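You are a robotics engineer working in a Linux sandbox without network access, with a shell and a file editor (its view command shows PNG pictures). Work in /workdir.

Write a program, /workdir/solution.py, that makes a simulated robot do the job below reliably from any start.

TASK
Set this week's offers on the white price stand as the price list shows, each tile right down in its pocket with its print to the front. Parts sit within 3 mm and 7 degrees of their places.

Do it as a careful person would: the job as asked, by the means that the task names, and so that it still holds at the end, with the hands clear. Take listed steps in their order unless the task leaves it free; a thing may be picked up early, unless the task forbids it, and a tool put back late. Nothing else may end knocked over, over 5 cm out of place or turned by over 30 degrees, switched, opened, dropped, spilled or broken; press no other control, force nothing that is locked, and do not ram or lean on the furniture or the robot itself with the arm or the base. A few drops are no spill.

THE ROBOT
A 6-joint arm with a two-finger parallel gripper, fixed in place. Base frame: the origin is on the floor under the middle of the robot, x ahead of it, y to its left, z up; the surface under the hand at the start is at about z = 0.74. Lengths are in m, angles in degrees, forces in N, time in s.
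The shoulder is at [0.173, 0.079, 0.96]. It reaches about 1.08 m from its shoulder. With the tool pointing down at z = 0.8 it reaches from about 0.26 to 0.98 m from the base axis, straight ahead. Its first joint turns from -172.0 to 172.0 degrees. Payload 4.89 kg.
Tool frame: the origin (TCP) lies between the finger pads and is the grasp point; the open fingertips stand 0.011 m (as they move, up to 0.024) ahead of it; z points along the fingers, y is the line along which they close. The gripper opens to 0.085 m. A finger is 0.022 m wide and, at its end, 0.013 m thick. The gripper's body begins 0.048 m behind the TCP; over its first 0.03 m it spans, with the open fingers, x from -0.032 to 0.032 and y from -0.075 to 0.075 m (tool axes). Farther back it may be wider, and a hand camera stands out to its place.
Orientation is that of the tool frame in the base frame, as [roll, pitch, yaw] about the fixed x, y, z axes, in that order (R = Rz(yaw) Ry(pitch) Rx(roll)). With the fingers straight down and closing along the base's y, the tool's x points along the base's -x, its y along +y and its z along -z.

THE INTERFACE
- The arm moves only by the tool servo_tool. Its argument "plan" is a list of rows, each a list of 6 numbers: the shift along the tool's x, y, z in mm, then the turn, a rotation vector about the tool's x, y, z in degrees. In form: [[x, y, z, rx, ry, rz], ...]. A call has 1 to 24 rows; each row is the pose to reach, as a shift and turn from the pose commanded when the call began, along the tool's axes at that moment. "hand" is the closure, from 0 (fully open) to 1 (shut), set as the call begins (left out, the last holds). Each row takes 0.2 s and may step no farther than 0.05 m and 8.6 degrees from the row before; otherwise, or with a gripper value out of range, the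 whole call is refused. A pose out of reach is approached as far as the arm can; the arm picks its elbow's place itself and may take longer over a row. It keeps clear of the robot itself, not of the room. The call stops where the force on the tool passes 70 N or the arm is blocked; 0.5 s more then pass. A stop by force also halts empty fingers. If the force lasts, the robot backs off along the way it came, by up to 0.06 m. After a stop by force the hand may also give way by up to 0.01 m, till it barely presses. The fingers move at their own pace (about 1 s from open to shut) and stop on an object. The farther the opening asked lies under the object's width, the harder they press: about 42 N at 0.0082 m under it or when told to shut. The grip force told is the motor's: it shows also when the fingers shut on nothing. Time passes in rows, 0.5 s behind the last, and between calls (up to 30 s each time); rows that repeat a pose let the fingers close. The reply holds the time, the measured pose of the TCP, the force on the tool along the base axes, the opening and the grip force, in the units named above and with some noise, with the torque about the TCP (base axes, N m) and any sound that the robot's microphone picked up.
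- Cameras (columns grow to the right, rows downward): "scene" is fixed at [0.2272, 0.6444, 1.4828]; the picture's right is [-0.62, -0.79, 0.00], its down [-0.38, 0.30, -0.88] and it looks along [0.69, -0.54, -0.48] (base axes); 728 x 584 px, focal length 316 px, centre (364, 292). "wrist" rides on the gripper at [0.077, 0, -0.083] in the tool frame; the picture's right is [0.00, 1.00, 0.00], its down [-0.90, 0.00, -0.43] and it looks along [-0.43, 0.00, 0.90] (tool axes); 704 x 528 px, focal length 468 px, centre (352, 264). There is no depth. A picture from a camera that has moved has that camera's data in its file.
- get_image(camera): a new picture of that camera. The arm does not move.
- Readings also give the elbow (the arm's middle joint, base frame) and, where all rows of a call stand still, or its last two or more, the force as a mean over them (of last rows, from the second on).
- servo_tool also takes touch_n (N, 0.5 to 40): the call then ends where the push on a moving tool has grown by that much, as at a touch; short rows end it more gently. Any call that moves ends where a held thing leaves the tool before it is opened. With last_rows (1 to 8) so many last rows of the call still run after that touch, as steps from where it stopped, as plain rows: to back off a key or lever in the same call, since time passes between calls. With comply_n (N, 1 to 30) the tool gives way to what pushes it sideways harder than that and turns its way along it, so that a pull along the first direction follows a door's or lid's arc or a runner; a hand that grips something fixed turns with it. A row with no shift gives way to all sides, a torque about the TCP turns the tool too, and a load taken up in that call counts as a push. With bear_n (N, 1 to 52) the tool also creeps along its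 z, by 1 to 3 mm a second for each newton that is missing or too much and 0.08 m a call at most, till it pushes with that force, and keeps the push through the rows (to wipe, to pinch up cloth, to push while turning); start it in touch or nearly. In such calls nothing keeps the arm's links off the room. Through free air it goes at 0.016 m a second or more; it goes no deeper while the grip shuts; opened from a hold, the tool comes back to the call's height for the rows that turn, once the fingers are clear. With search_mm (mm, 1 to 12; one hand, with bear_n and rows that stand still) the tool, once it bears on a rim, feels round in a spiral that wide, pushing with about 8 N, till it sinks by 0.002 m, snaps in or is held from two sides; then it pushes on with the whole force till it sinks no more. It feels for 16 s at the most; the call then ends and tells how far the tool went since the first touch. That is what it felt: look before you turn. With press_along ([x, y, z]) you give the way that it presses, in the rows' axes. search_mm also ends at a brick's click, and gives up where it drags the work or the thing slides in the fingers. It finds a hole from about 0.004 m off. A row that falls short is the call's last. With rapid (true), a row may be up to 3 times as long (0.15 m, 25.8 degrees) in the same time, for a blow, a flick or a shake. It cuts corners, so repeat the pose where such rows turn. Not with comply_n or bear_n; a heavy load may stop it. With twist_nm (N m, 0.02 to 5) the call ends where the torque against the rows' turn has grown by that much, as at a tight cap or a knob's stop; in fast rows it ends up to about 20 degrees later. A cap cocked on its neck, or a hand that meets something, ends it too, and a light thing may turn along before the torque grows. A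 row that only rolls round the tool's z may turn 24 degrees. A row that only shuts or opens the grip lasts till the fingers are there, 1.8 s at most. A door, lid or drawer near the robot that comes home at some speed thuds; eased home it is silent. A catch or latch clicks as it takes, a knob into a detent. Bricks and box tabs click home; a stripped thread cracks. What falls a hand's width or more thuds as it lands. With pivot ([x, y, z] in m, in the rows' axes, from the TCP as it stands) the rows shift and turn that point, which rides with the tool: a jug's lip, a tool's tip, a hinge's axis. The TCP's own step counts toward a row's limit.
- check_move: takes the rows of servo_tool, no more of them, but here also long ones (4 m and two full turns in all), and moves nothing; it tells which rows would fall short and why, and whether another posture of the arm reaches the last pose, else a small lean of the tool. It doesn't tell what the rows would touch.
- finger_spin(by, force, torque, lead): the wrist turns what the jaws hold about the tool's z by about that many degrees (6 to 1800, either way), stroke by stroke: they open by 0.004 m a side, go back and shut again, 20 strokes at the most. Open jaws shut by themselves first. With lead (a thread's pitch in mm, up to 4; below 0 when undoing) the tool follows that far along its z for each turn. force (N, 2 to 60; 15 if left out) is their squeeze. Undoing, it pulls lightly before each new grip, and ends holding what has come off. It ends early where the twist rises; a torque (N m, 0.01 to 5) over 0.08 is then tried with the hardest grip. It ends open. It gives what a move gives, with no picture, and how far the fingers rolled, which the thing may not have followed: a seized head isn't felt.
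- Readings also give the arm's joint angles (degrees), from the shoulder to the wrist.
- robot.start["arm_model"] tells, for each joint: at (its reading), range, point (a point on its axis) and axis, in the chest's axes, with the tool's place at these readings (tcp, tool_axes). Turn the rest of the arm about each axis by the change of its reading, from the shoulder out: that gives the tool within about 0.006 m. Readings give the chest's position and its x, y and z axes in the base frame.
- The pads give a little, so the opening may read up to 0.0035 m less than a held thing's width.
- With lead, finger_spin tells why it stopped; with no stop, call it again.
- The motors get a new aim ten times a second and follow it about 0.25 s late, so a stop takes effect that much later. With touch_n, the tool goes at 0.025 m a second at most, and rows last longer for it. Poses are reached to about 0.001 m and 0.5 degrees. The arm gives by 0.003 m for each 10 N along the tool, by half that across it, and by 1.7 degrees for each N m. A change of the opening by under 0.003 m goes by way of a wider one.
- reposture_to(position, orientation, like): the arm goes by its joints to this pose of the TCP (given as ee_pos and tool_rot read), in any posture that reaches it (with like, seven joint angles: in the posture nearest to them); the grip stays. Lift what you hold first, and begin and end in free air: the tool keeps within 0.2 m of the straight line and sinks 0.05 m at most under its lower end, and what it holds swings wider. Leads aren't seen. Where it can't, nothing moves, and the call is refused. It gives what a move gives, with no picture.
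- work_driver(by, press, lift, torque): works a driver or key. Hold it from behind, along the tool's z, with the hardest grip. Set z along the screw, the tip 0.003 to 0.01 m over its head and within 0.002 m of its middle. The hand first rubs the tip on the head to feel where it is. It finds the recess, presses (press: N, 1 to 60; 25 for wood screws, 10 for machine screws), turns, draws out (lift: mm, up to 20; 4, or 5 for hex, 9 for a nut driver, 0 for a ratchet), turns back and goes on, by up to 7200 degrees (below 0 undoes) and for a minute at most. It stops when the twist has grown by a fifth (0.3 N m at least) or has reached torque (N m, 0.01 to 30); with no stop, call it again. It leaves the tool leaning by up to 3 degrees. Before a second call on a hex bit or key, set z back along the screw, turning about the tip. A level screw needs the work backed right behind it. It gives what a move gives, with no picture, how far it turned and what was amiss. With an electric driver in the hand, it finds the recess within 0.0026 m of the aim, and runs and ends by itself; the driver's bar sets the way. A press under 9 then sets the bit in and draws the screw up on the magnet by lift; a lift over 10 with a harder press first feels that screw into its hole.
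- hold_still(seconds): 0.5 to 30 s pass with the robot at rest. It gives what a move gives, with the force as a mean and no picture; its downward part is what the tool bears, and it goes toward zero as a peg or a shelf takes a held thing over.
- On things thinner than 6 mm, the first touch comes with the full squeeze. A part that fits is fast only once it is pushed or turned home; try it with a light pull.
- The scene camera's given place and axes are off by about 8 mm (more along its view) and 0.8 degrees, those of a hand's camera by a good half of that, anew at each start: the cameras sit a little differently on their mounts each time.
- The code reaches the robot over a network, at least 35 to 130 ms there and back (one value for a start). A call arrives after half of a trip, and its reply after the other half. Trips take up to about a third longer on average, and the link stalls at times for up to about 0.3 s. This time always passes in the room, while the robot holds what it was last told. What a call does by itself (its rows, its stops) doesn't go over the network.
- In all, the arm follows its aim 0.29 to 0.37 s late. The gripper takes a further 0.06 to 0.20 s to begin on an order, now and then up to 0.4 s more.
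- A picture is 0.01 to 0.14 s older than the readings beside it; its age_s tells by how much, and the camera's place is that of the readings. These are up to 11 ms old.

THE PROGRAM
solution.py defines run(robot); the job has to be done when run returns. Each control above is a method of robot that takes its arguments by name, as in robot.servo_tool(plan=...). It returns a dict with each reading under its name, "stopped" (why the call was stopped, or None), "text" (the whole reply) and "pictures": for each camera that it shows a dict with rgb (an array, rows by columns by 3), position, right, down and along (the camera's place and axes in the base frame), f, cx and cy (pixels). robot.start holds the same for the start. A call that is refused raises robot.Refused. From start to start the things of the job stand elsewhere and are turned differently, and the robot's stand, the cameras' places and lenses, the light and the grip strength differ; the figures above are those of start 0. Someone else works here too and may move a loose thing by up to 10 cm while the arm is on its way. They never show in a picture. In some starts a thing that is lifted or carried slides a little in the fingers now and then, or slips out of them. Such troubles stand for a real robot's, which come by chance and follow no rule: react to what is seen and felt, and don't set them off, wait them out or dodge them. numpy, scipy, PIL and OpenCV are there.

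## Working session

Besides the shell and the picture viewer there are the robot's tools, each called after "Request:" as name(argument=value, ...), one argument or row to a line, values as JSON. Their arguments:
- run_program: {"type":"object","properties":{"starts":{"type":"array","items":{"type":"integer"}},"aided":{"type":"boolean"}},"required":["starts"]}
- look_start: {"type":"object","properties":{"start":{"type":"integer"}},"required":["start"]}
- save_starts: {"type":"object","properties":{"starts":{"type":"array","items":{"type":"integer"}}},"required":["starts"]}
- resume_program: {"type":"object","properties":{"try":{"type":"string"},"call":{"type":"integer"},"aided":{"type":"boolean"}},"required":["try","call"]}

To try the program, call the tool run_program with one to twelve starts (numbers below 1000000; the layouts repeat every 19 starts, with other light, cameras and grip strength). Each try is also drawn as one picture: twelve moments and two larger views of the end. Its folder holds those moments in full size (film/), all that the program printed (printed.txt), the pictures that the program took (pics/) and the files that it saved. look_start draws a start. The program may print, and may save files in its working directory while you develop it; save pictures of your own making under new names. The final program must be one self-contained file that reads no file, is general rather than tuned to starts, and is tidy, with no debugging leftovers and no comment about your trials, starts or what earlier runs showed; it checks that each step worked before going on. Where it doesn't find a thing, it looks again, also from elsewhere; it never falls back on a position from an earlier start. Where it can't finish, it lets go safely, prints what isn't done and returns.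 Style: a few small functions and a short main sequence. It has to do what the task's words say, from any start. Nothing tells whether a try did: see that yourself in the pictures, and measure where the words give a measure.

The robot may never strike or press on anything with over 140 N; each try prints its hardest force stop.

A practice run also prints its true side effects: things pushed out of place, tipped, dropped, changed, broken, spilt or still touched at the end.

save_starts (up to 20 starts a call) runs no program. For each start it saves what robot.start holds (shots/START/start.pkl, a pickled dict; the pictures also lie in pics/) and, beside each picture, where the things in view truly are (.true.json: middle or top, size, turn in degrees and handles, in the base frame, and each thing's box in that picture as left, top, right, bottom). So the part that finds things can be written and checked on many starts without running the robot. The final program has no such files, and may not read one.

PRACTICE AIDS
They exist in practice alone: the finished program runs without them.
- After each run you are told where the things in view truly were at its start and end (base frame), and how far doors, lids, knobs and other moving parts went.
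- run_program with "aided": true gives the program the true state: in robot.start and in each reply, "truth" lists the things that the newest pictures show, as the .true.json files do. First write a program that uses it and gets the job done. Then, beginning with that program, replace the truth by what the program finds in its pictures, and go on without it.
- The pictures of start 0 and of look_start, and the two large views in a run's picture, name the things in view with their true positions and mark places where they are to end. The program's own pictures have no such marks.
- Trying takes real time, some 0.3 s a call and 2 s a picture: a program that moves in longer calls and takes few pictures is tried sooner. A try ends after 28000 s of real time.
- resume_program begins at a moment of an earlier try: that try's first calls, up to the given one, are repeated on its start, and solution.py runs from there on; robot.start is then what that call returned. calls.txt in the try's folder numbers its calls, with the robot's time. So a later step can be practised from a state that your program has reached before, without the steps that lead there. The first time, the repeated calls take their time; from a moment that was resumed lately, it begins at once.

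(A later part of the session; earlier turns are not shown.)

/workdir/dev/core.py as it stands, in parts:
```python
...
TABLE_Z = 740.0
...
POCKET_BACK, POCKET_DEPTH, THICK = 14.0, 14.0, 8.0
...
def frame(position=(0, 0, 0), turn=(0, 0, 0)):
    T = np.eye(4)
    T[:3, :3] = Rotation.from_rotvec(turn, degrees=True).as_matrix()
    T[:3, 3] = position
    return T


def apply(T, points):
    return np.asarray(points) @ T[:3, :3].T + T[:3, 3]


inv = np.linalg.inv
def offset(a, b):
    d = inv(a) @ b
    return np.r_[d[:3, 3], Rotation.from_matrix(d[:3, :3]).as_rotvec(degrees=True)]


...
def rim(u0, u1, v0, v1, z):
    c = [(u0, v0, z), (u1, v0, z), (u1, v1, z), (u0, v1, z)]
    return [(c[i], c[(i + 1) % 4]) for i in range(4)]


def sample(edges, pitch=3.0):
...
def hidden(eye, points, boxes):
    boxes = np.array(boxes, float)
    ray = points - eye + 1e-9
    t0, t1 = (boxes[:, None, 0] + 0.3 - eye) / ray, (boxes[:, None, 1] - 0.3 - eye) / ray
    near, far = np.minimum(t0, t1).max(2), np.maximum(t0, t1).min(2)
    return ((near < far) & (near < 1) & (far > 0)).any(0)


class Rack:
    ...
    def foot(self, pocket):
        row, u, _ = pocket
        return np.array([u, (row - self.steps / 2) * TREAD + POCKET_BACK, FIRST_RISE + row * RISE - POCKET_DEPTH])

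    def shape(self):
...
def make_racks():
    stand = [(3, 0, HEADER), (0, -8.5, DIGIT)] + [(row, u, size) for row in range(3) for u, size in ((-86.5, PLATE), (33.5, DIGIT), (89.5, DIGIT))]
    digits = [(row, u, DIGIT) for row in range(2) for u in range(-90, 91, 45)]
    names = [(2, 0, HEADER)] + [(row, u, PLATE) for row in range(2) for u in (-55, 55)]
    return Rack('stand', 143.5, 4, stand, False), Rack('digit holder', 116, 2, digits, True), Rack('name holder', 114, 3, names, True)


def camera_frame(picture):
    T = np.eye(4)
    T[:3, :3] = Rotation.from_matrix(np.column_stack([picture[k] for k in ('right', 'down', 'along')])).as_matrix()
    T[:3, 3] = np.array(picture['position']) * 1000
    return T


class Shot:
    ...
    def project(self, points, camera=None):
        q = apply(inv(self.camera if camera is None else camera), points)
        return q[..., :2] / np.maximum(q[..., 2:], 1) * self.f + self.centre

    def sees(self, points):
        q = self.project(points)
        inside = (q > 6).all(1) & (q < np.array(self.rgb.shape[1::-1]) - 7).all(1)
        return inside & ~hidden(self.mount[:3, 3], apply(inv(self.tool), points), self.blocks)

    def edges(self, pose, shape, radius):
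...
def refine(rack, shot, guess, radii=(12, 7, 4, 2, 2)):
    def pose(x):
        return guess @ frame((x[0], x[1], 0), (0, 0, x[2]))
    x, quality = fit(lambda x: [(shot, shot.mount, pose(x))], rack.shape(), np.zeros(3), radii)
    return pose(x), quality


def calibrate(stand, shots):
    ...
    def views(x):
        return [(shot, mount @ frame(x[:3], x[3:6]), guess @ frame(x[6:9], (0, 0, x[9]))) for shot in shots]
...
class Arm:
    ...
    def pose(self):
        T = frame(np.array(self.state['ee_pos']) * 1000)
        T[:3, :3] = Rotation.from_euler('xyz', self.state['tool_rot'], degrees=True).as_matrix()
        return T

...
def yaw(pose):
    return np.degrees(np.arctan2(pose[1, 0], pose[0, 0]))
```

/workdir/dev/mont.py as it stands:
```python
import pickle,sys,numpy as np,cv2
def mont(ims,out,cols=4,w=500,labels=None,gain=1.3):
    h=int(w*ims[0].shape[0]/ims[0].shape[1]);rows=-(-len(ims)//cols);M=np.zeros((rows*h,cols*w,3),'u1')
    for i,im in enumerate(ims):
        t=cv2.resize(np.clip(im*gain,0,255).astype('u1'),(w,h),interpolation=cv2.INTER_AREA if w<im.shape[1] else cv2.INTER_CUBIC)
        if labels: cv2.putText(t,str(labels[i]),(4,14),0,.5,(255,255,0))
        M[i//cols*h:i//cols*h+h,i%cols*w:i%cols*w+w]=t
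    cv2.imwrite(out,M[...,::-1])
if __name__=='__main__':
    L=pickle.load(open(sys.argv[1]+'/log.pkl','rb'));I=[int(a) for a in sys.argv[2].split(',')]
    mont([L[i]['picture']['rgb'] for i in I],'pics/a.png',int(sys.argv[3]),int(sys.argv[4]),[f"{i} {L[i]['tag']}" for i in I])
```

View /workdir/pics/a.png

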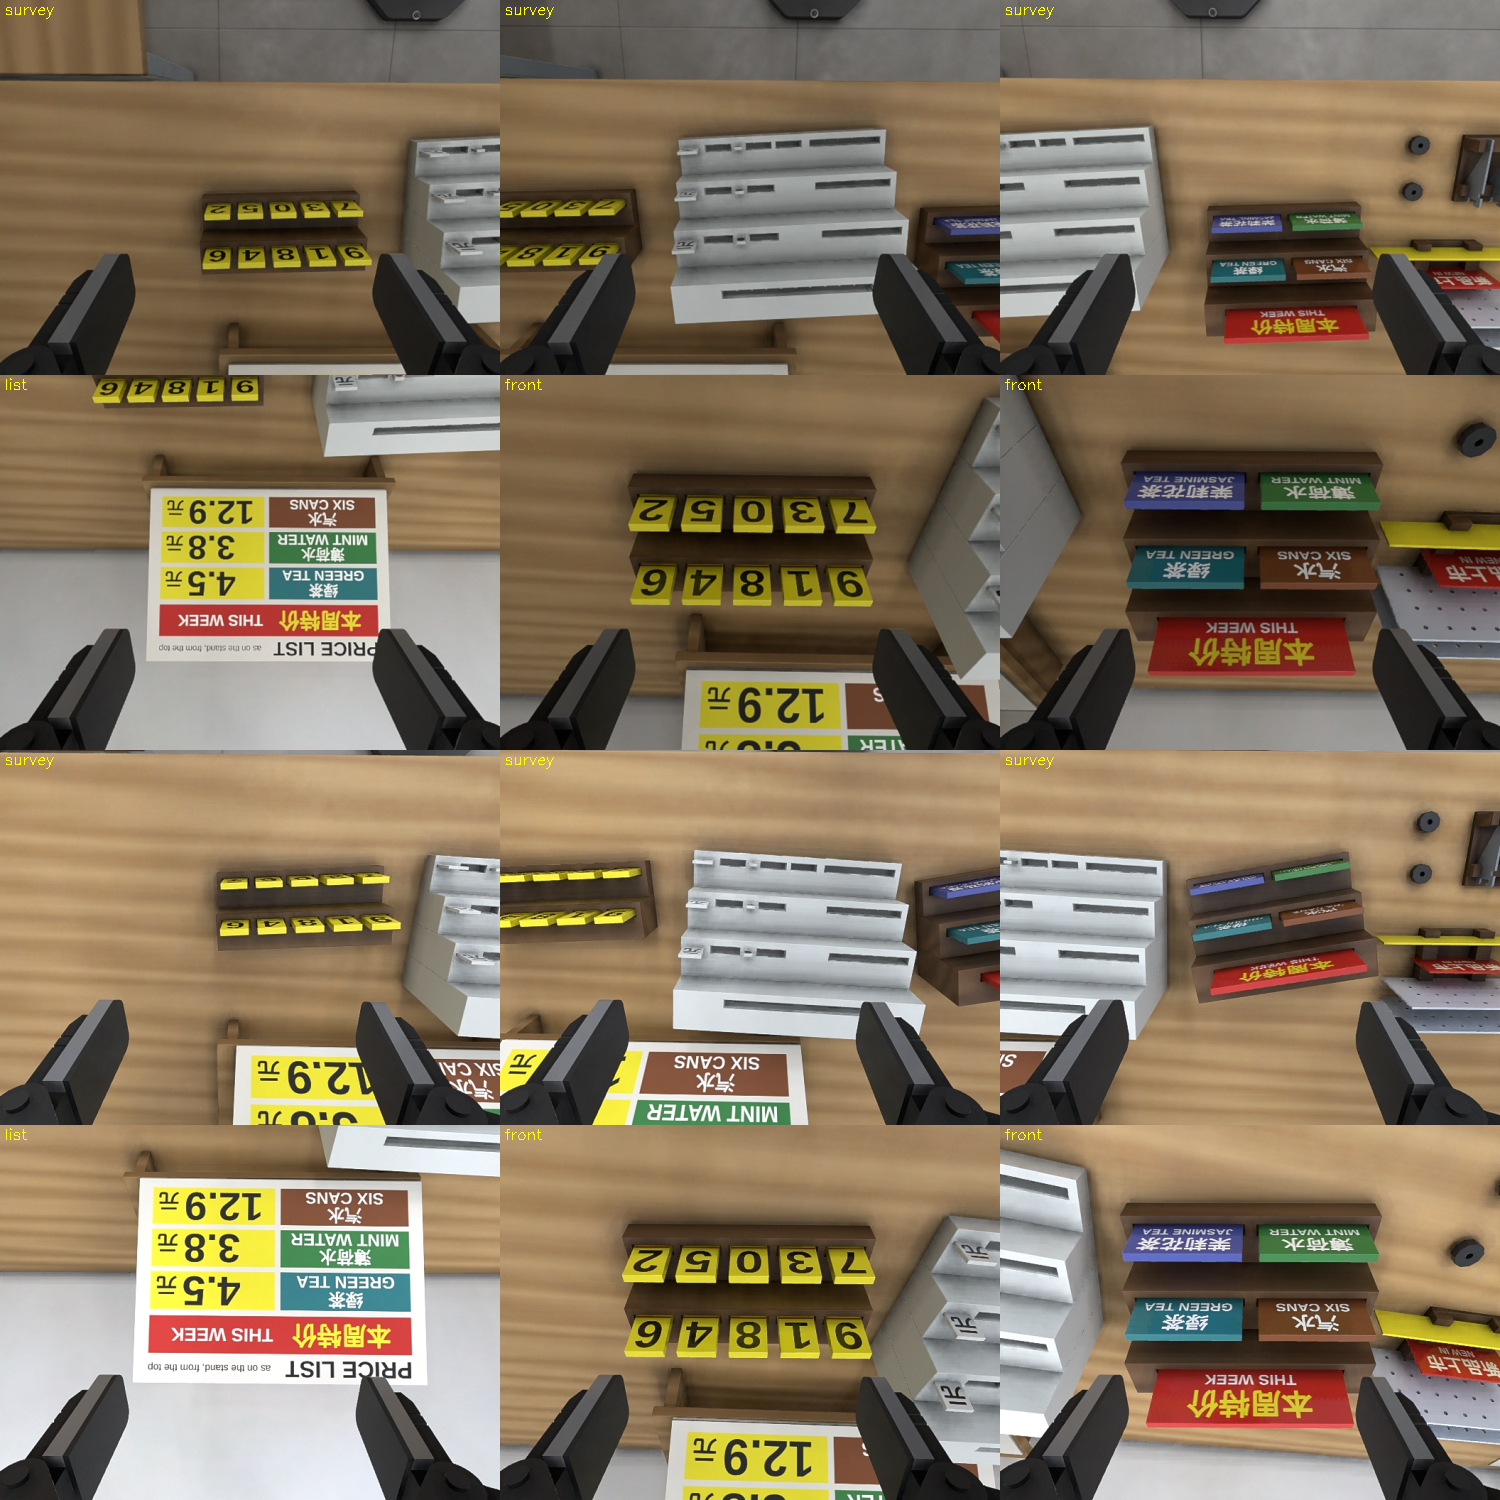

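```bash
cd /workdir; cat > dev/logs.py <<'E'
import pickle,glob,sys
sys.path.insert(0,'/workdir/dev')
from core import *
np.set_printoptions(precision=2,suppress=True,linewidth=180)
RUNS=sorted(glob.glob('/workdir/runs/008_*'))+sorted(glob.glob('/workdir/runs/012_*'))
def load(run): return pickle.load(open(run+'/log.pkl','rb'))
def shot(r): return Shot(r['picture'],camera_frame(r['picture'])@inv(r['given']),r['mount'],r['state']['gripper_width']*1000)
E
cat > dev/t4.py <<'E'
from logs import *
import time
from scipy import fft
CELL=3.0
def edge_map(shots, corner, cells, z):
    grid = np.dstack([*(np.indices(cells) * CELL + np.reshape(corner, (2, 1, 1))), np.full(cells, z)])
    total, count = 0, 1e-6
    for shot in shots:
        top = cv2.remap(np.sqrt(cv2.GaussianBlur(shot.smooth, (0, 0), 1)), shot.project(grid).astype('f4'), None, cv2.INTER_LINEAR)
        dx, dy = np.gradient(top, axis=(0, 1))
        e = ((dx + 1j * dy) ** 2).sum(2)
        seen = shot.sees(grid[::4, ::4].reshape(-1, 3)).reshape(cells[0] // 4, -1).repeat(4, 0).repeat(4, 1)
        total, count = total + seen * e / (abs(e) + 0.2), count + seen
    return fft.fft2(total / count)

def candidates(rack, shots, corner=(300, -900), cells=(216, 432)):
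    points, tangents, boxes = rack.shape()
    keep = (tangents[:, 2] == 0) & ~hidden(np.array([0, 0, 2000]), points, boxes)
    points, tangents = points[keep], tangents[keep]
    maps = {z: edge_map(shots, corner, cells, TABLE_Z + z) for z in set(points[:, 2])}
    found = []
    for angle in range(0, 360, 3):
        turn = frame(turn=(0, 0, angle))
        at, t = np.rint(apply(turn, points) / CELL).astype(int), apply(turn, tangents)
        score = 0
        for z, spectrum in maps.items():
            template, here = np.zeros(cells, 'c8'), points[:, 2] == z
            template[at[here, 0], at[here, 1]] = -(t[here, 0] + 1j * t[here, 1]) ** 2
            score = score + spectrum * fft.fft2(template).conj()
        score = cv2.GaussianBlur(fft.ifft2(score).real, (0, 0), 0.7) / len(points)
        place = np.array(np.unravel_index(score.argmax(), cells)) * CELL + corner
        found.append((score.max(), frame((*place, TABLE_Z)) @ turn))
    found.sort(key=lambda f: -f[0])
    return found

for run in RUNS:
    L=load(run); S=[shot(r) for r in L if r['tag']=='survey']
    for rack in make_racks():
        T=[r['pose'] for r in L if r.get('rack')==rack.name][0]
        t=time.time(); F=candidates(rack,S); t=time.time()-t
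        good=[np.linalg.norm(offset(T,p)[:2])<15 and abs(offset(T,p)[5])<10 for s,p in F]
        print(run[-8:],rack.name,good[0],round(F[0][0],2),round(F[good.index(False)][0],2),offset(T,F[0][1])[[0,1,5]],offset(T,F[good.index(False)][1])[[0,1,5]],round(t,1))
E
cd dev; python3 t4.py
```

```text
8_start0 stand True 0.66 0.4 [ 0.58  2.52 -0.75] [-20.36  33.73 179.25] 1.4
8_start0 digit holder True 0.54 0.53 [ 2.    4.96 -0.73] [-612.95 -145.24   17.27] 1.2
8_start0 name holder True 0.68 0.5 [ 1.96  5.   -0.17] [  1.13  -9.98 179.83] 1.4
8_start2 stand True 0.64 0.43 [2.25 4.79 0.4 ] [   1.75  -37.31 -179.6 ] 1.5
8_start2 digit holder True 0.52 0.44 [ 5.8   3.66 -0.55] [-312.79   82.11  158.45] 1.1
8_start2 name holder True 0.53 0.51 [ 0.21  4.86 -0.31] [234.37 213.67  32.69] 1.4
8_start4 stand True 0.54 0.4 [ 1.14 -4.42 -2.23] [-18.64   4.35 177.77] 1.9
8_start4 digit holder True 0.49 0.47 [-2.13 -0.51 -1.58] [-337.     52.23   64.42] 1.3
8_start4 name holder True 0.52 0.5 [ 5.87 -1.4  -0.06] [291.1    0.17 -84.06] 1.5
2_start1 stand True 0.7 0.4 [ 1.71 -0.29 -0.05] [-22.45 -59.09 176.95] 1.6
2_start1 digit holder True 0.52 0.5 [1.5  0.94 1.61] [-661.53    8.09 -178.39] 1.2
2_start1 name holder True 0.6 0.49 [2.21 2.45 1.18] [   5.63  -78.7  -178.82] 1.5
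_start10 stand True 0.6 0.42 [-2.02  6.3  -0.56] [-26.06 -26.12 179.44] 1.5
_start10 digit holder False 0.49 0.49 [-525.   -322.88 -145.39] [-525.   -322.88 -145.39] 1.2
_start10 name holder True 0.59 0.51 [1.66 6.41 1.48] [  -0.42  -78.04 -178.52] 1.5
2_start3 stand True 0.69 0.41 [6.56 2.79 0.49] [ -22.77   40.07 -179.51] 1.5
2_start3 digit holder False 0.51 0.51 [-550.45  303.81  -18.94] [-550.45  303.81  -18.94] 1.2
2_start3 name holder True 0.65 0.48 [9.41 2.14 1.24] [312.45  -1.18  -7.76] 1.5
2_start5 stand True 0.72 0.4 [ 3.57 -4.7   0.07] [ 12.88 -10.21  -8.93] 1.4
2_start5 digit holder True 0.52 0.46 [ 1.76 -2.7   1.52] [-351.86 -258.15 -175.48] 1.1
2_start5 name holder True 0.69 0.49 [ 0.5  -2.66 -0.33] [ 287.39   22.8  -177.33] 1.4
2_start6 stand True 0.63 0.38 [ 7.82  0.74 -1.54] [ -13.82    8.08 -178.54] 1.4
2_start6 digit holder False 0.56 0.56 [-457.48 -384.14   30.4 ] [-457.48 -384.14   30.4 ] 1.1
2_start6 name holder True 0.67 0.47 [ 7.61  0.74 -0.98] [266.58  48.87  -9.98] 1.3
2_start7 stand True 0.62 0.39 [ 3.88 -3.44 -0.59] [  0.89  -3.72 179.41] 1.3
2_start7 digit holder True 0.55 0.49 [ 4.5  -0.58  1.62] [-601.33   14.02   -4.38] 1.1
2_start7 name holder True 0.65 0.5 [ 6.13 -4.25 -0.24] [  5.7    4.74 179.76] 1.3
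2_start8 stand True 0.67 0.41 [2.86 1.7  0.04] [ -20.18   39.53 -179.96] 1.4
2_start8 digit holder True 0.6 0.5 [1.66 2.46 0.08] [-615.54   33.99    6.08] 1.1
2_start8 name holder True 0.67 0.5 [ 2.47  1.65 -1.23] [311.35 -26.65 -13.23] 1.3
2_start9 stand True 0.74 0.43 [ 2.94 -3.35 -0.37] [-12.28  -1.83 179.63] 1.3
2_start9 digit holder True 0.59 0.5 [ 3.16 -5.24 -0.1 ] [-648.07 -136.09   -9.1 ] 1.1
2_start9 name holder True 0.68 0.48 [ 5.52 -2.08 -1.28] [   3.6   -32.61 -178.28] 1.3
```

```bash
cd /workdir/dev; python3 - <<'E'
s=open('t4.py').read()
s=s.replace("        score = cv2.GaussianBlur(fft.ifft2(score).real, (0, 0), 0.7) / len(points)","        score = fft.ifft2(score).real / weight.sum()\n        score = cv2.GaussianBlur(score, (0, 0), 0.7) - cv2.GaussianBlur(score, (0, 0), 3)")
s=s.replace("    maps = {","    weight = 1 + W * abs(tangents[:, 1])\n    maps = {").replace("= -(t[here, 0]","= -weight[here] * (t[here, 0]").replace("CELL=3.0","CELL=3.0;W=float(sys.argv[1])")
s=s.replace("        print(run[-8:]","        R.setdefault(rack.name,[]).append(F[good.index(True)][0]/F[good.index(False)][0]); continue\n        print(run[-8:]").replace("for run in RUNS:","R={}\nfor run in RUNS:")
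s+="for k,v in R.items(): print(k,np.array(v))\n"
open('t4.py','w').write(s)
E
python3 t4.py 0 & python3 t4.py 2 > /tmp/o2; wait; cat /tmp/o2
```

```text
stand [2.95 4.38 1.2  3.52 2.63 2.79 4.15 2.08 2.59 3.4  3.96]
digit holder [1.37 1.64 0.77 1.53 1.71 1.38 1.98 0.87 1.23 1.49 1.3 ]
name holder [1.94 1.57 0.9  1.84 1.49 1.55 1.5  1.59 1.86 1.41 1.7 ]
stand [3.19 3.79 1.52 3.71 2.46 3.13 3.89 1.85 3.07 3.39 4.45]
digit holder [1.57 1.81 1.21 2.03 1.56 1.65 1.71 1.06 1.37 1.69 1.95]
name holder [2.03 2.   0.89 1.99 1.26 1.76 2.62 2.12 2.34 1.56 2.02]
```

```bash
cd /workdir/dev; cat > t5.py <<'E'
import sys; sys.argv=['',2]
exec(open('t4.py').read().split('R={}')[0])
from mont import mont
ims=[]
for run in RUNS:
    L=load(run); S=[shot(r) for r in L if r['tag']=='survey']
    if run[-1] in '46': ims+=[s.rgb for s in S]
    for rack in make_racks():
        T=[r['pose'] for r in L if r.get('rack')==rack.name][0]
        F=candidates(rack,S); o=[]
        for sc,p in F[:12]:
            s=min(S,key=lambda s:np.linalg.norm(s.project(p[:3,3])-s.centre))
            p,q=refine(rack,s,p,(7,4,2))
            o.append((q,np.linalg.norm(offset(T,p)[:2])<15 and abs(offset(T,p)[5])<10))
        print(run[-8:],rack.name,np.array([max([q for q,g in o if g],default=0),max([q for q,g in o if not g],default=0)]),end=' | ')
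    print()
mont(ims,'../pics/a.png',3,500)
E
python3 t5.py
```

```text
8_start0 stand [0.56 0.49] | 8_start0 digit holder [0.74 0.55] | 8_start0 name holder [0.62 0.72] | 
8_start2 stand [0.93 0.38] | 8_start2 digit holder [0.94 0.56] | 8_start2 name holder [0.89 0.5 ] | 
8_start4 stand [0.34 0.33] | 8_start4 digit holder [0.57 0.26] | 8_start4 name holder [0.43 0.41] | 
2_start1 stand [0.9  0.24] | 2_start1 digit holder [0.88 0.42] | 2_start1 name holder [0.92 0.23] | 
_start10 stand [0.48 0.37] | _start10 digit holder [0.53 0.4 ] | _start10 name holder [0.57 0.37] | 
2_start3 stand [0.44 0.38] | 2_start3 digit holder [0.73 0.48] | 2_start3 name holder [0.56 0.33] | 
2_start5 stand [0.63 0.22] | 2_start5 digit holder [0.77 0.47] | 2_start5 name holder [0.8  0.26] | 
2_start6 stand [0.31 0.3 ] | 2_start6 digit holder [0.71 0.49] | 2_start6 name holder [0.46 0.44] | 
2_start7 stand [0.67 0.26] | 2_start7 digit holder [0.86 0.66] | 2_start7 name holder [0.72 0.52] | 
2_start8 stand [0.56 0.41] | 2_start8 digit holder [0.78 0.56] | 2_start8 name holder [0.63 0.3 ] | 
2_start9 stand [0.77 0.49] | 2_start9 digit holder [0.78 0.63] | 2_start9 name holder [0.88 0.57] | 
```

View /workdir/pics/a.png

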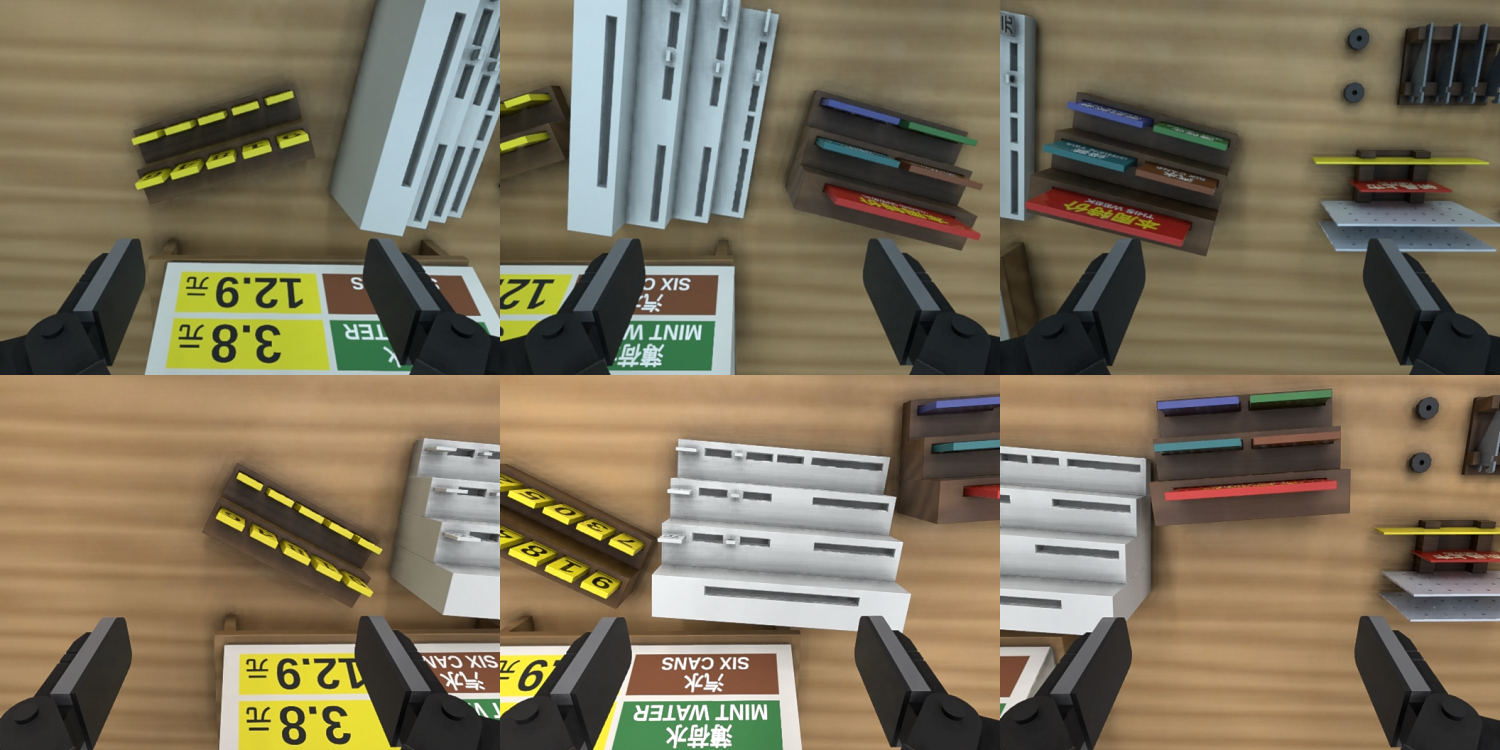

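```bash
cd /workdir/dev; cat > t5.py <<'E'
import sys; sys.argv=['',2]
exec(open('t4.py').read().split('R={}')[0])
for run in RUNS:
    L=load(run); S=[shot(r) for r in L if r['tag']=='survey']
    for s in S: s.mount=L[-1]['mount']
    for rack in make_racks():
        T=[r['pose'] for r in L if r.get('rack')==rack.name][0]
        F=candidates(rack,S); o=[]
        good=[np.linalg.norm(offset(T,p)[:2])<15 and abs(offset(T,p)[5])<10 for s,p in F]
        for sc,p in F[:8]:
            s=min(S,key=lambda s:np.linalg.norm(s.project(p[:3,3])-s.centre))
            p,q=refine(rack,s,p,(5,3,2))
            o.append((q,np.linalg.norm(offset(T,p)[:2])<15 and abs(offset(T,p)[5])<10))
        print(run[-3:],rack.name[:5],np.array([F[good.index(True)][0],F[good.index(False)][0],max([q for q,g in o if g],default=0),max([q for q,g in o if not g],default=0)]),end=' | ')
    print()
E
python3 t5.py
```

```text
rt0 stand [0.3  0.07 0.92 0.46] | rt0 digit [0.26 0.16 0.89 0.52] | rt0 name  [0.24 0.11 0.89 0.46] | 
rt2 stand [0.28 0.07 0.94 0.38] | rt2 digit [0.23 0.13 0.94 0.59] | rt2 name  [0.2  0.1  0.89 0.41] | 
rt4 stand [0.24 0.11 0.98 0.35] | rt4 digit [0.2  0.16 0.82 0.27] | rt4 name  [0.22 0.15 0.87 0.39] | 
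rt1 stand [0.3  0.08 0.93 0.23] | rt1 digit [0.23 0.12 0.91 0.43] | rt1 name  [0.21 0.1  0.91 0.24] | 
t10 stand [0.32 0.08 0.92 0.26] | t10 digit [0.24 0.14 0.95 0.5 ] | t10 name  [0.19 0.13 0.94 0.29] | 
rt3 stand [0.32 0.09 0.94 0.42] | rt3 digit [0.21 0.12 0.87 0.52] | rt3 name  [0.23 0.13 0.9  0.27] | 
rt5 stand [0.32 0.08 0.92 0.24] | rt5 digit [0.25 0.16 0.85 0.53] | rt5 name  [0.27 0.1  0.87 0.31] | 
rt6 stand [0.29 0.11 0.92 0.34] | rt6 digit [0.2  0.16 0.9  0.54] | rt6 name  [0.25 0.13 0.94 0.48] | 
rt7 stand [0.33 0.08 0.91 0.29] | rt7 digit [0.21 0.13 0.91 0.74] | rt7 name  [0.26 0.1  0.96 0.51] | 
rt8 stand [0.32 0.08 0.91 0.34] | rt8 digit [0.27 0.15 0.9  0.58] | rt8 name  [0.23 0.16 0.89 0.51] | 
rt9 stand [0.33 0.08 0.91 0.48] | rt9 digit [0.3  0.16 0.85 0.68] | rt9 name  [0.24 0.13 0.96 0.54] | 
```

```bash
cd /workdir/dev; cat > t6.py <<'E'
from logs import *
from scipy.optimize import linear_sum_assignment
from mont import mont
def hue(rgb):
    return cv2.cvtColor(np.float32(rgb).reshape(-1, 1, 3), cv2.COLOR_RGB2HSV).reshape(np.shape(rgb))
def glyphs(patch):
    """The tall dark marks of a rectified patch from left to right, each as a unit vector."""
    light = patch[..., :2].mean(2)
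    ink = np.uint8(light < 0.62 * np.percentile(light, 70))
    _, labels, boxes, _ = cv2.connectedComponentsWithStats(ink)
    marks = []
    for i, (x, y, w, h, _) in sorted(list(enumerate(boxes))[1:], key=lambda b: b[1][0]):
        if 0.5 < h / len(patch) < 0.95 and w > 0.25 * h:
            mark = cv2.GaussianBlur(cv2.resize(np.float32(labels[y:y + h, x:x + w] == i), (20, 28), interpolation=cv2.INTER_AREA), (0, 0), 1).ravel()
            marks.append((mark - mark.mean()) / np.linalg.norm(mark - mark.mean()))
    return marks
def list_lines(shot):
    rgb = np.ascontiguousarray(shot.smooth[::-1, ::-1])
    h, s, v = cv2.split(hue(rgb))
    yellow = np.uint8((abs(h - 58) < 14) & (s > 0.5) & (v > 80))
    lines = []
    for contour in cv2.findContours(yellow, cv2.RETR_EXTERNAL, cv2.CHAIN_APPROX_SIMPLE)[0]:
        hull = cv2.convexHull(contour)
        quad = cv2.approxPolyDP(hull, 0.02 * cv2.arcLength(hull, True), True)[:, 0]
        if len(quad) == 4 and cv2.contourArea(contour) > max(2000, 0.85 * cv2.contourArea(hull)):
            quad = np.float32(sorted(quad, key=lambda p: np.arctan2(*(p - quad.mean(0))[::-1])))
            flat = cv2.warpPerspective(rgb, cv2.getPerspectiveTransform(quad, np.float32([(330, 0), (630, 0), (630, 100), (330, 100)])), (630, 100))
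            IM.append(flat)
            marks = glyphs(flat[4:-4, 335:-5])
            if marks:
                lines.append((quad[0, 1], np.median(flat[8:-8, 30:290], axis=(0, 1)), marks))
    return [line[1:] for line in sorted(lines, key=lambda line: -line[0])]
def face(shot, pose, size):
    u, z = np.meshgrid(np.arange(2 - size[0] / 2, size[0] / 2 - 2, 0.4), np.arange(size[1] - 2, POCKET_DEPTH + 1, -0.4))
    points = apply(pose, np.dstack([u, np.full_like(u, -THICK / 2), z]))
    return cv2.remap(shot.smooth, shot.project(points).astype('f4'), None, cv2.INTER_LINEAR)
IM=[];FA=[]
for run in RUNS:
    L=load(run); lines=list_lines(shot(L[8]))
    stand,digits,names=make_racks(); faces={}
    for rack,r in ((digits,L[9]),(names,L[10])):
        T=[r['pose'] for r in L if r.get('rack')==rack.name][0]; s=shot(r); T,q=refine(rack,s,T,(5,3,2))
        faces[rack.name]=[face(s,T@frame(rack.foot(p)),p[2]) for p in rack.pockets]
    FA.append(np.hstack(faces['digit holder']))
    G=[glyphs(f) for f in faces['digit holder']]
    print(run[-3:],[len(g) for g in G],[len(m) for c,m in lines],end=' ')
    try:
        C=np.array([m for c,ms in lines for m in ms])@np.array([g[0] for g in G]).T
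        print(''.join('7305291846'[i] for i in C.argmax(1)),C.max(1).min().round(2),np.sort(C)[:,-2].max().round(2),np.diff(np.sort(C))[:,-1].min().round(2),[int(hue(c)[0]) for c,m in lines],[int(hue(np.median(f,axis=(0,1)))[0]) for f in faces['name holder']])
    except Exception as e: print(e)
cv2.imwrite('../pics/a.png',np.hstack([np.vstack(IM[:9]),cv2.resize(np.vstack(FA),(700,900))])[...,::-1])
E
python3 t6.py
```

```text
rt0 [1, 1, 1, 1, 1, 1, 1, 1, 1, 1] [3, 2, 2] 1293845 0.94 0.73 0.25 [21, 119, 182] [7, 106, 242, 27, 183]
rt2 [1, 1, 1, 1, 1, 1, 1, 1, 1, 1] [3, 2, 2] 1293845 0.97 0.73 0.25 [21, 130, 184] [7, 110, 234, 27, 186]
rt4 [1, 1, 1, 1, 1, 1, 1, 1, 1, 1] [3, 2, 2] 1293845 0.95 0.71 0.26 [23, 145, 189] [6, 120, 228, 31, 192]
rt1 [1, 1, 1, 1, 1, 1, 1, 1, 1, 1] [3, 2, 2] 1293845 0.94 0.72 0.25 [20, 124, 185] [6, 109, 239, 24, 187]
t10 [1, 1, 1, 1, 1, 1, 1, 1, 1, 1] [3, 2, 2] 1293845 0.97 0.73 0.25 [18, 118, 186] [4, 105, 247, 25, 188]
rt3 [1, 1, 1, 1, 1, 1, 1, 1, 1, 1] [3, 2, 2] 1293845 0.97 0.74 0.25 [19, 134, 188] [5, 112, 236, 29, 192]
rt5 [1, 1, 1, 1, 1, 1, 1, 1, 1, 1] [3, 2, 2] 1293845 0.93 0.72 0.21 [19, 137, 187] [7, 119, 230, 28, 192]
rt6 [1, 1, 1, 1, 1, 1, 1, 1, 1, 1] [3, 2, 2] 1293845 0.98 0.74 0.26 [19, 126, 185] [5, 106, 241, 28, 190]
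rt7 [1, 1, 1, 1, 1, 1, 1, 1, 1, 1] [3, 2, 2] 1293845 0.95 0.73 0.25 [21, 133, 185] [6, 116, 232, 29, 188]
rt8 [1, 1, 1, 1, 1, 1, 1, 1, 1, 1] [3, 2, 2] 1293845 0.97 0.73 0.26 [19, 131, 187] [5, 111, 238, 26, 191]
rt9 [1, 1, 1, 1, 1, 1, 1, 1, 1, 1] [3, 2, 2] 1293845 0.96 0.72 0.26 [19, 123, 185] [7, 108, 240, 26, 188][ WARN:0@4.565] global loadsave.cpp:1063 imwrite_ Unsupported depth image for selected encoder is fallbacked to CV_8U.
```

View /workdir/pics/a.png

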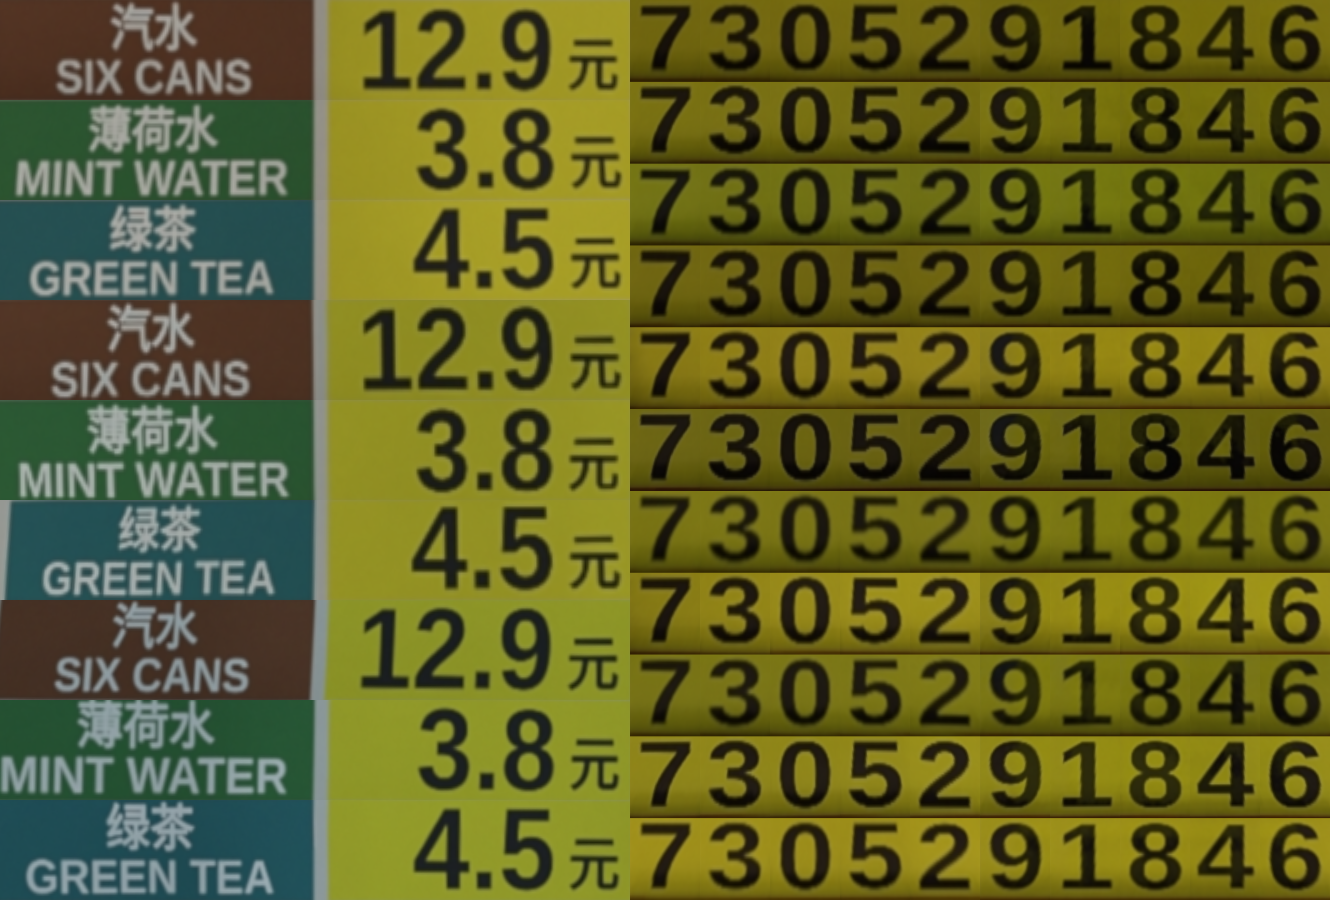

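```bash
cd /workdir; python3 - <<'E'
import pickle,sys
sys.path.insert(0,'dev')
from mont import mont
ims=[];lab=[]
for run,I in (('012_start10',(15,18,19,23,24,51)),('012_start7',(14,19,24,49,56,61))):
    L=pickle.load(open(f'runs/{run}/log.pkl','rb'))
    for i in I: ims.append(L[i]['picture']['rgb'][120:480,260:440]);lab.append(f"{i} {L[i]['tag']}")
mont(ims,'pics/a.png',6,270,lab,1.1)
E
```

```text
(no output)
```

View /workdir/pics/a.png

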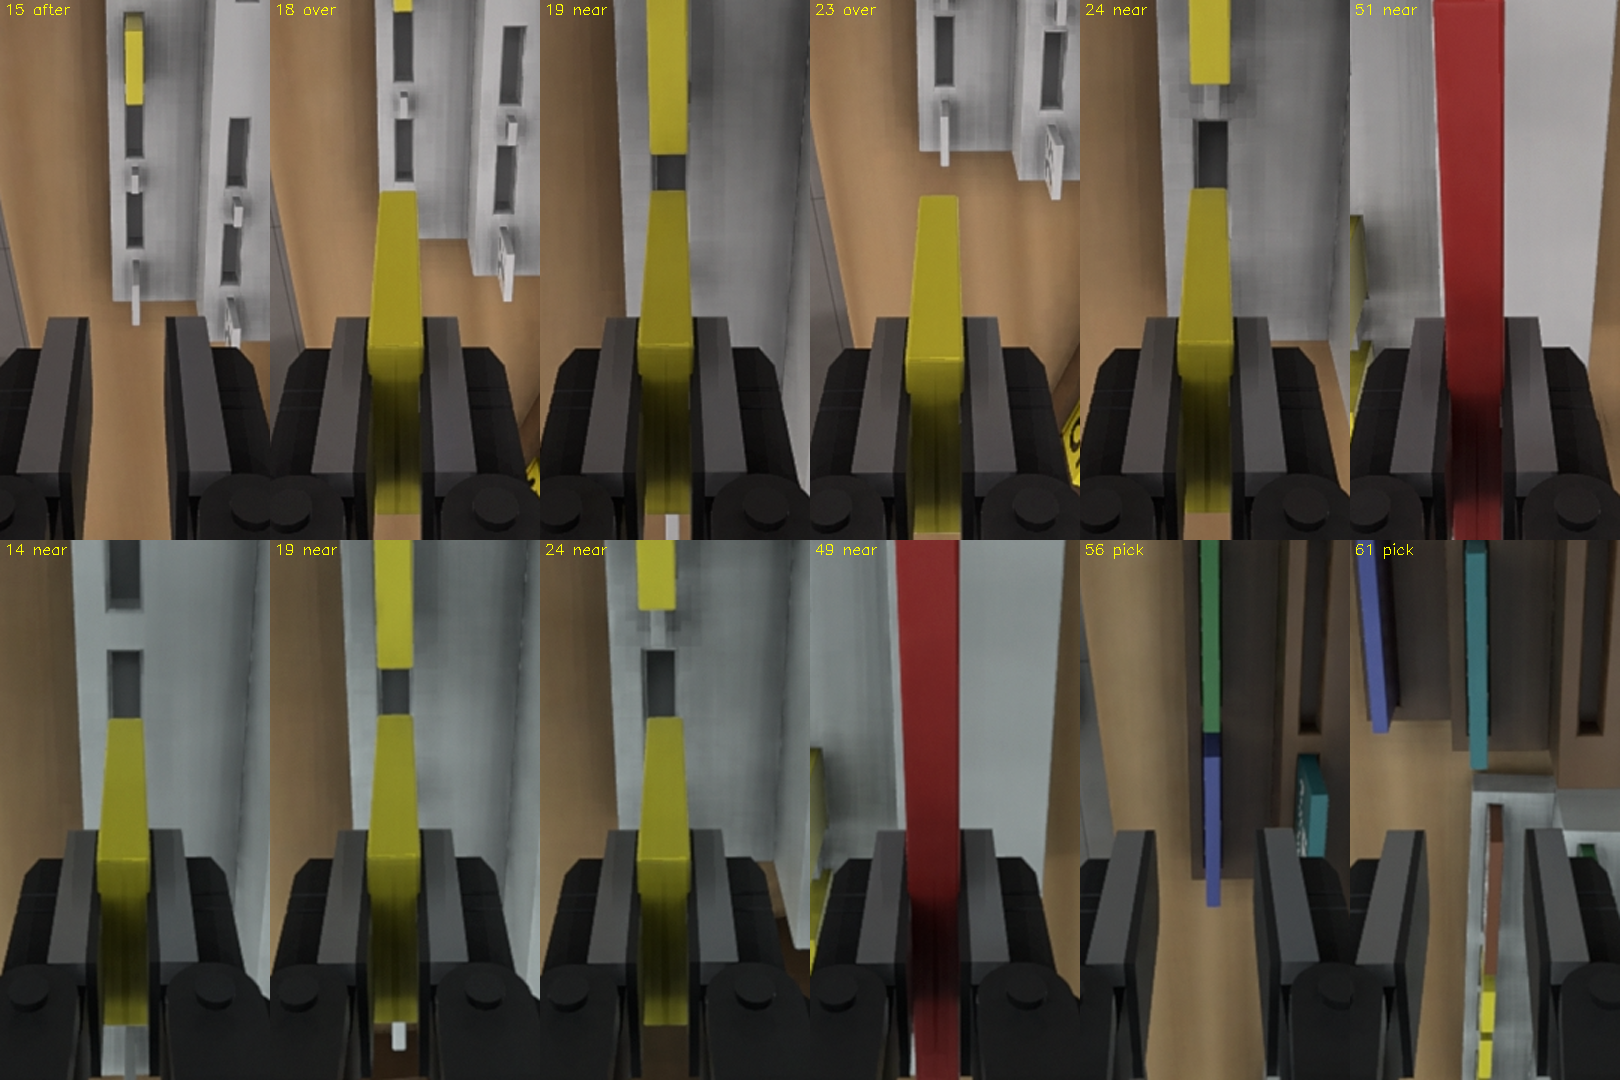

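```bash
cd /workdir/dev; cat > t7.py <<'E'
from logs import *
def tile_shape(size):
    w,h=size; top=rim(-w/2,w/2,-4,4,h)
    cross=[e for e in top+rim(-w/2,w/2,-4,4,0) if e[0][0]==e[1][0]]
    long=[e for e in top if e[0][0]!=e[1][0]]+[(a,(*a[:2],0)) for a,_ in top]
    p,t=sample(cross,0.7); p2,t2=sample(long,5)
    return np.vstack([p,p2]),np.vstack([t,t2]),[((-w/2,-4,0),(w/2,4,h))]
def fit2(views, shape, start, radii, prior=None):
    x = np.array(start, float)
    for radius in radii:
        matches = [shot.edges(pose, shape, radius) for shot, mount, pose in views(x)]
        def misses(x):
            return np.concatenate([((shot.project(apply(pose, p), shot.tool @ mount) - q) * n).sum(1)
                                   for (shot, mount, pose), (p, q, n, _) in zip(views(x), matches)])
        if len(misses(x)) < 12: return x, 0.0
        x = least_squares(lambda x:np.r_[misses(x),x/prior], x, loss='soft_l1', f_scale=radius / 3, max_nfev=12).x
    return x, (abs(misses(x)) < 0.8).sum() / sum(m[3] for m in matches)
R={}
for run in RUNS[3:]:
    L=load(run)
    for i,r in enumerate(L):
        if r['tag']!='near' or r['name'] not in r['truth']: continue
        s=shot(r); size=r['size']; s.blocks=[]
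        st=r['state']; P=frame(np.array(st['ee_pos'])*1000); P[:3,:3]=Rotation.from_euler('xyz',st['tool_rot'],degrees=True).as_matrix()
        tr=apply(inv(P@r['hold']),np.array(r['truth'][r['name']]['centre'])*1000)-[0,0,size[1]/2]
        def pose(x): return s.tool@r['hold']@frame((x[0],x[1],x[2]),(0,x[3],0))
        o=[fit2(lambda x:[(s,s.mount,pose(x))],tile_shape(size),[0,0,z,0],(4,2,2),np.array([1,1,8,.5])) for z in (0,-2,-4,-6,-9)]
        x,q=max(o,key=lambda a:a[1])
        R.setdefault(size,[]).append(np.r_[x[:3]-tr,x[3],q,tr[2],int(run.split('start')[1])])
for k,v in R.items():
    v=np.array(v); print(k,v.mean(0),v.std(0)); print(v[np.argsort(-abs(v[:,2]))[:5]])
E
python3 t7.py
```

```text
Traceback (most recent call last):
  File "/workdir/dev/t7.py", line 27, in <module>
    o=[fit2(lambda x:[(s,s.mount,pose(x))],tile_shape(size),[0,0,z,0],(4,2,2),np.array([1,1,8,.5])) for z in (0,-2,-4,-6,-9)]
       ~~~~^^^^^^^^^^^^^^^^^^^^^^^^^^^^^^^^^^^^^^^^^^^^^^^^^^^^^^^^^^^^^^^^^^^^^^^^^^^^^^^^^^^^^^^^
  File "/workdir/dev/t7.py", line 11, in fit2
    matches = [shot.edges(pose, shape, radius) for shot, mount, pose in views(x)]
               ~~~~~~~~~~^^^^^^^^^^^^^^^^^^^^^
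  File "/workdir/dev/core.py", line 135, in edges
    keep = self.sees(world) & ~hidden(apply(inv(pose), self.camera[:3, 3]), points, boxes)
           ~~~~~~~~~^^^^^^^
  File "/workdir/dev/core.py", line 130, in sees
    return inside & ~hidden(self.mount[:3, 3], apply(inv(self.tool), points), self.blocks)
                     ~~~~~~^^^^^^^^^^^^^^^^^^^^^^^^^^^^^^^^^^^^^^^^^^^^^^^^^^^^^^^^^^^^^^^
  File "/workdir/dev/core.py", line 56, in hidden
    t0, t1 = (boxes[:, None, 0] + 0.3 - eye) / ray, (boxes[:, None, 1] - 0.3 - eye) / ray
              ~~~~~^^^^^^^^^^^^
IndexError: too many indices for array: array is 1-dimensional, but 2 were indexed
```

```bash
cd /workdir/dev; sed -i 's/s.blocks=\[\]/s.blocks=[((-11,4.5,-20),(11,20,24)),((-11,-20,-20),(11,-4.5,24))]/' t7.py; python3 t7.py
```

```text
(34.0, 56.0) [ 0.94 -0.   -1.58  0.25  0.85 -0.53  6.12] [0.59 0.59 1.53 0.51 0.05 1.61 2.85]
[[ 2.82 -0.54 -7.72  1.49  0.79  0.09  5.  ]
 [ 2.34 -0.38 -5.71  1.03  0.89 -0.29  8.  ]
 [ 1.9  -0.46 -5.27  0.49  0.89 -2.78  8.  ]
 [ 1.07 -0.32 -5.    0.93  0.77  0.29  5.  ]
 [ 1.82 -0.8  -4.49  1.09  0.8   0.29  5.  ]]
(170.0, 66.0) [ 0.42  0.07 -2.8   0.15  0.79  0.25  6.12] [0.45 0.68 0.65 0.5  0.11 0.32 2.85]
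[[ 0.21 -0.91 -3.87  0.74  0.88  0.29  5.  ]
 [ 0.93 -0.17 -3.42  0.18  0.71  0.42  6.  ]
 [ 0.39  0.01 -3.27 -0.09  0.72 -0.09  9.  ]
 [-0.07 -0.63 -2.99  0.04  0.86  0.    7.  ]
 [-0.33 -0.3  -2.64  0.76  0.84  0.71  8.  ]]
(96.0, 56.0) [ 1.11 -0.04 -2.3   0.12  0.81  0.01  6.35] [0.55 0.54 1.65 0.33 0.06 0.47 2.7 ]
[[ 0.82 -0.39 -4.22  0.5   0.81  0.56  5.  ]
 [ 1.75  0.25 -3.91  0.68  0.8   0.32  1.  ]
 [ 1.84  0.06 -3.77  0.86  0.82 -0.47  1.  ]
 [ 1.61 -0.4  -3.74  0.21  0.86  0.11  9.  ]
 [ 0.87 -0.65 -3.66  0.44  0.89  0.08  8.  ]]
```

```bash
cd /workdir/dev; python3 - <<'E'
s=open('t7.py').read()
s=s.replace("w,h=size; top=rim(-w/2,w/2,-4,4,h)","w,h=size[0]-2*B,size[1]-B; top=rim(-w/2,w/2,-A,A,h)").replace("rim(-w/2,w/2,-4,4,0)","rim(-w/2,w/2,-A,A,B)").replace("[((-w/2,-4,0),(w/2,4,h))]","[((-w/2,-A,B),(w/2,A,h))]")
s=s.replace("R={}","R={};A,B,PU,PT=map(float,sys.argv[1:])").replace("np.array([1,1,8,.5])","np.array([PU,1,8,PT])").replace("; print(v[np.argsort(-abs(v[:,2]))[:5]])","")
open('t7.py','w').write(s)
E
for a in "3.9 0.1 1 .5" "3.9 0.1 .3 .15" "3.9 0.2 .3 .15" "3.85 0.2 .3 .15"; do echo $a; python3 t7.py $a; done
```

```text
3.9 0.1 1 .5
(34.0, 56.0) [ 0.42  0.01 -0.66  0.1   0.85 -0.53  6.12] [0.6  0.59 1.09 0.42 0.05 1.61 2.85]
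(170.0, 66.0) [ 0.16  0.1  -0.65  0.04  0.82  0.25  6.12] [0.43 0.69 0.56 0.25 0.08 0.32 2.85]
(96.0, 56.0) [ 0.34 -0.02 -0.28 -0.1   0.81  0.01  6.35] [0.52 0.54 1.55 0.34 0.06 0.47 2.7 ]
3.9 0.1 .3 .15
(34.0, 56.0) [ 0.36  0.01 -0.51  0.1   0.85 -0.53  6.12] [0.48 0.59 0.71 0.29 0.05 1.61 2.85]
(170.0, 66.0) [ 0.15  0.1  -0.68  0.12  0.83  0.25  6.12] [0.45 0.69 0.5  0.3  0.05 0.32 2.85]
(96.0, 56.0) [ 0.39 -0.02 -0.5  -0.06  0.81  0.01  6.35] [0.41 0.55 1.22 0.16 0.05 0.47 2.7 ]
3.9 0.2 .3 .15
(34.0, 56.0) [ 0.05  0.02 -0.08  0.12  0.86 -0.53  6.12] [0.49 0.59 0.81 0.25 0.05 1.61 2.85]
(170.0, 66.0) [ 0.11  0.1  -0.44  0.06  0.82  0.25  6.12] [0.48 0.69 0.43 0.22 0.05 0.32 2.85]
(96.0, 56.0) [ 0.22 -0.02 -0.42 -0.    0.82  0.01  6.35] [0.42 0.55 1.11 0.14 0.05 0.47 2.7 ]
3.85 0.2 .3 .15
(34.0, 56.0) [ 0.04  0.01 -0.07  0.11  0.85 -0.53  6.12] [0.47 0.58 0.83 0.27 0.05 1.61 2.85]
(170.0, 66.0) [-0.03  0.12  0.45 -0.07  0.82  0.25  6.12] [0.42 0.69 0.57 0.09 0.05 0.32 2.85]
(96.0, 56.0) [-0.   -0.01  0.26 -0.05  0.81  0.01  6.35] [0.5  0.55 1.05 0.24 0.05 0.47 2.7 ]
```

```bash
cd /workdir/dev; cat > t8.py <<'E'
from logs import *
for run in RUNS[3:]:
    L=load(run); stand=make_racks()[0]; out={}
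    tr=L[-1]['truth']; t=[r['truth']['price stand'] for r in L if 'price stand' in r['truth']][0]
    S=[shot(r) for r in L if r['tag']=='calib']
    stand.pose=[r['pose'] for r in L if r.get('rack')=='stand'][0]
    for s in S: s.mount=L[-1]['mount']
    m,C,q=calibrate(stand,S)
    out['true']=[np.r_[apply(inv(C),np.array(t['centre'])*1000)[:2],(t['yaw']-yaw(C)+180)%360-180,0]]
    for r in L:
        if r.get('rack')!='stand': continue
        s=shot(r); stand.filled=r['filled']
        if 'hold' in r:
            w,h=r['size']; c=apply(r['hold'],[(-w/2-2,-6,-7),(w/2+2,6,h+2)]); s.blocks.append((c.min(0),c.max(0)))
        p,q=refine(stand,s,C,(4,2,2))
        out.setdefault(r['tag'],[]).append(np.r_[offset(C,p)[[0,1,5]],q])
    print(run[-3:],*[f"{k} {np.mean(v,0)} {np.std(v,0)[:2] if len(v)>1 else ''}" for k,v in out.items()])
E
python3 t8.py
```

```text
rt1 true [-0.2  -0.07 -0.05  0.  ]  over [-0.05  0.28  0.04  0.87] [0.2  0.16] near [0.3  0.41 0.02 0.81] [0.21 0.29] after [-0.07  0.31  0.05  0.89] [0.18 0.24]
t10 true [ 0.74 -0.39 -0.59  0.  ]  over [ 0.32 -0.25  0.02  0.86] [0.39 0.34] near [ 0.52 -0.02  0.03  0.76] [0.35 0.4 ] after [ 0.21 -0.21 -0.    0.85] [0.39 0.27]
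rt3 true [0.15 0.26 0.49 0.  ]  over [0.24 0.02 0.04 0.87] [0.22 0.14] near [0.26 0.26 0.03 0.74] [0.18 0.14] after [0.09 0.05 0.02 0.88] [0.22 0.15]
rt5 true [-0.77  0.41  0.1   0.  ]  over [-0.01  0.09 -0.01  0.85] [0.22 0.18] near [-0.28 -0.13  0.05  0.77] [0.22 0.13] after [-0.02 -0.03 -0.02  0.85] [0.21 0.16]
rt6 true [ 0.16 -0.22 -0.54  0.  ]  over [-0.23 -0.42  0.03  0.89] [0.53 0.54] near [ 0.02 -0.22  0.01  0.82] [0.33 0.49] after [-0.21 -0.3   0.04  0.89] [0.47 0.47]
rt7 true [-0.35  0.13  0.42  0.  ]  over [ 0.14 -0.11  0.02  0.87] [0.15 0.16] near [0.17 0.04 0.01 0.81] [0.21 0.13] after [ 0.04 -0.06  0.02  0.87] [0.2  0.12]
rt8 true [-0.12  0.46  0.07  0.  ]  over [-0.01 -0.07  0.04  0.87] [0.25 0.16] near [-0.12  0.17  0.06  0.77] [0.18 0.34] after [-0.04 -0.    0.03  0.87] [0.26 0.13]
rt9 true [-0.18 -0.49 -0.35  0.  ]  over [0.17 0.18 0.04 0.88] [0.19 0.08] near [0.07 0.31 0.04 0.79] [0.27 0.22] after [0.16 0.16 0.05 0.88] [0.12 0.14]
```

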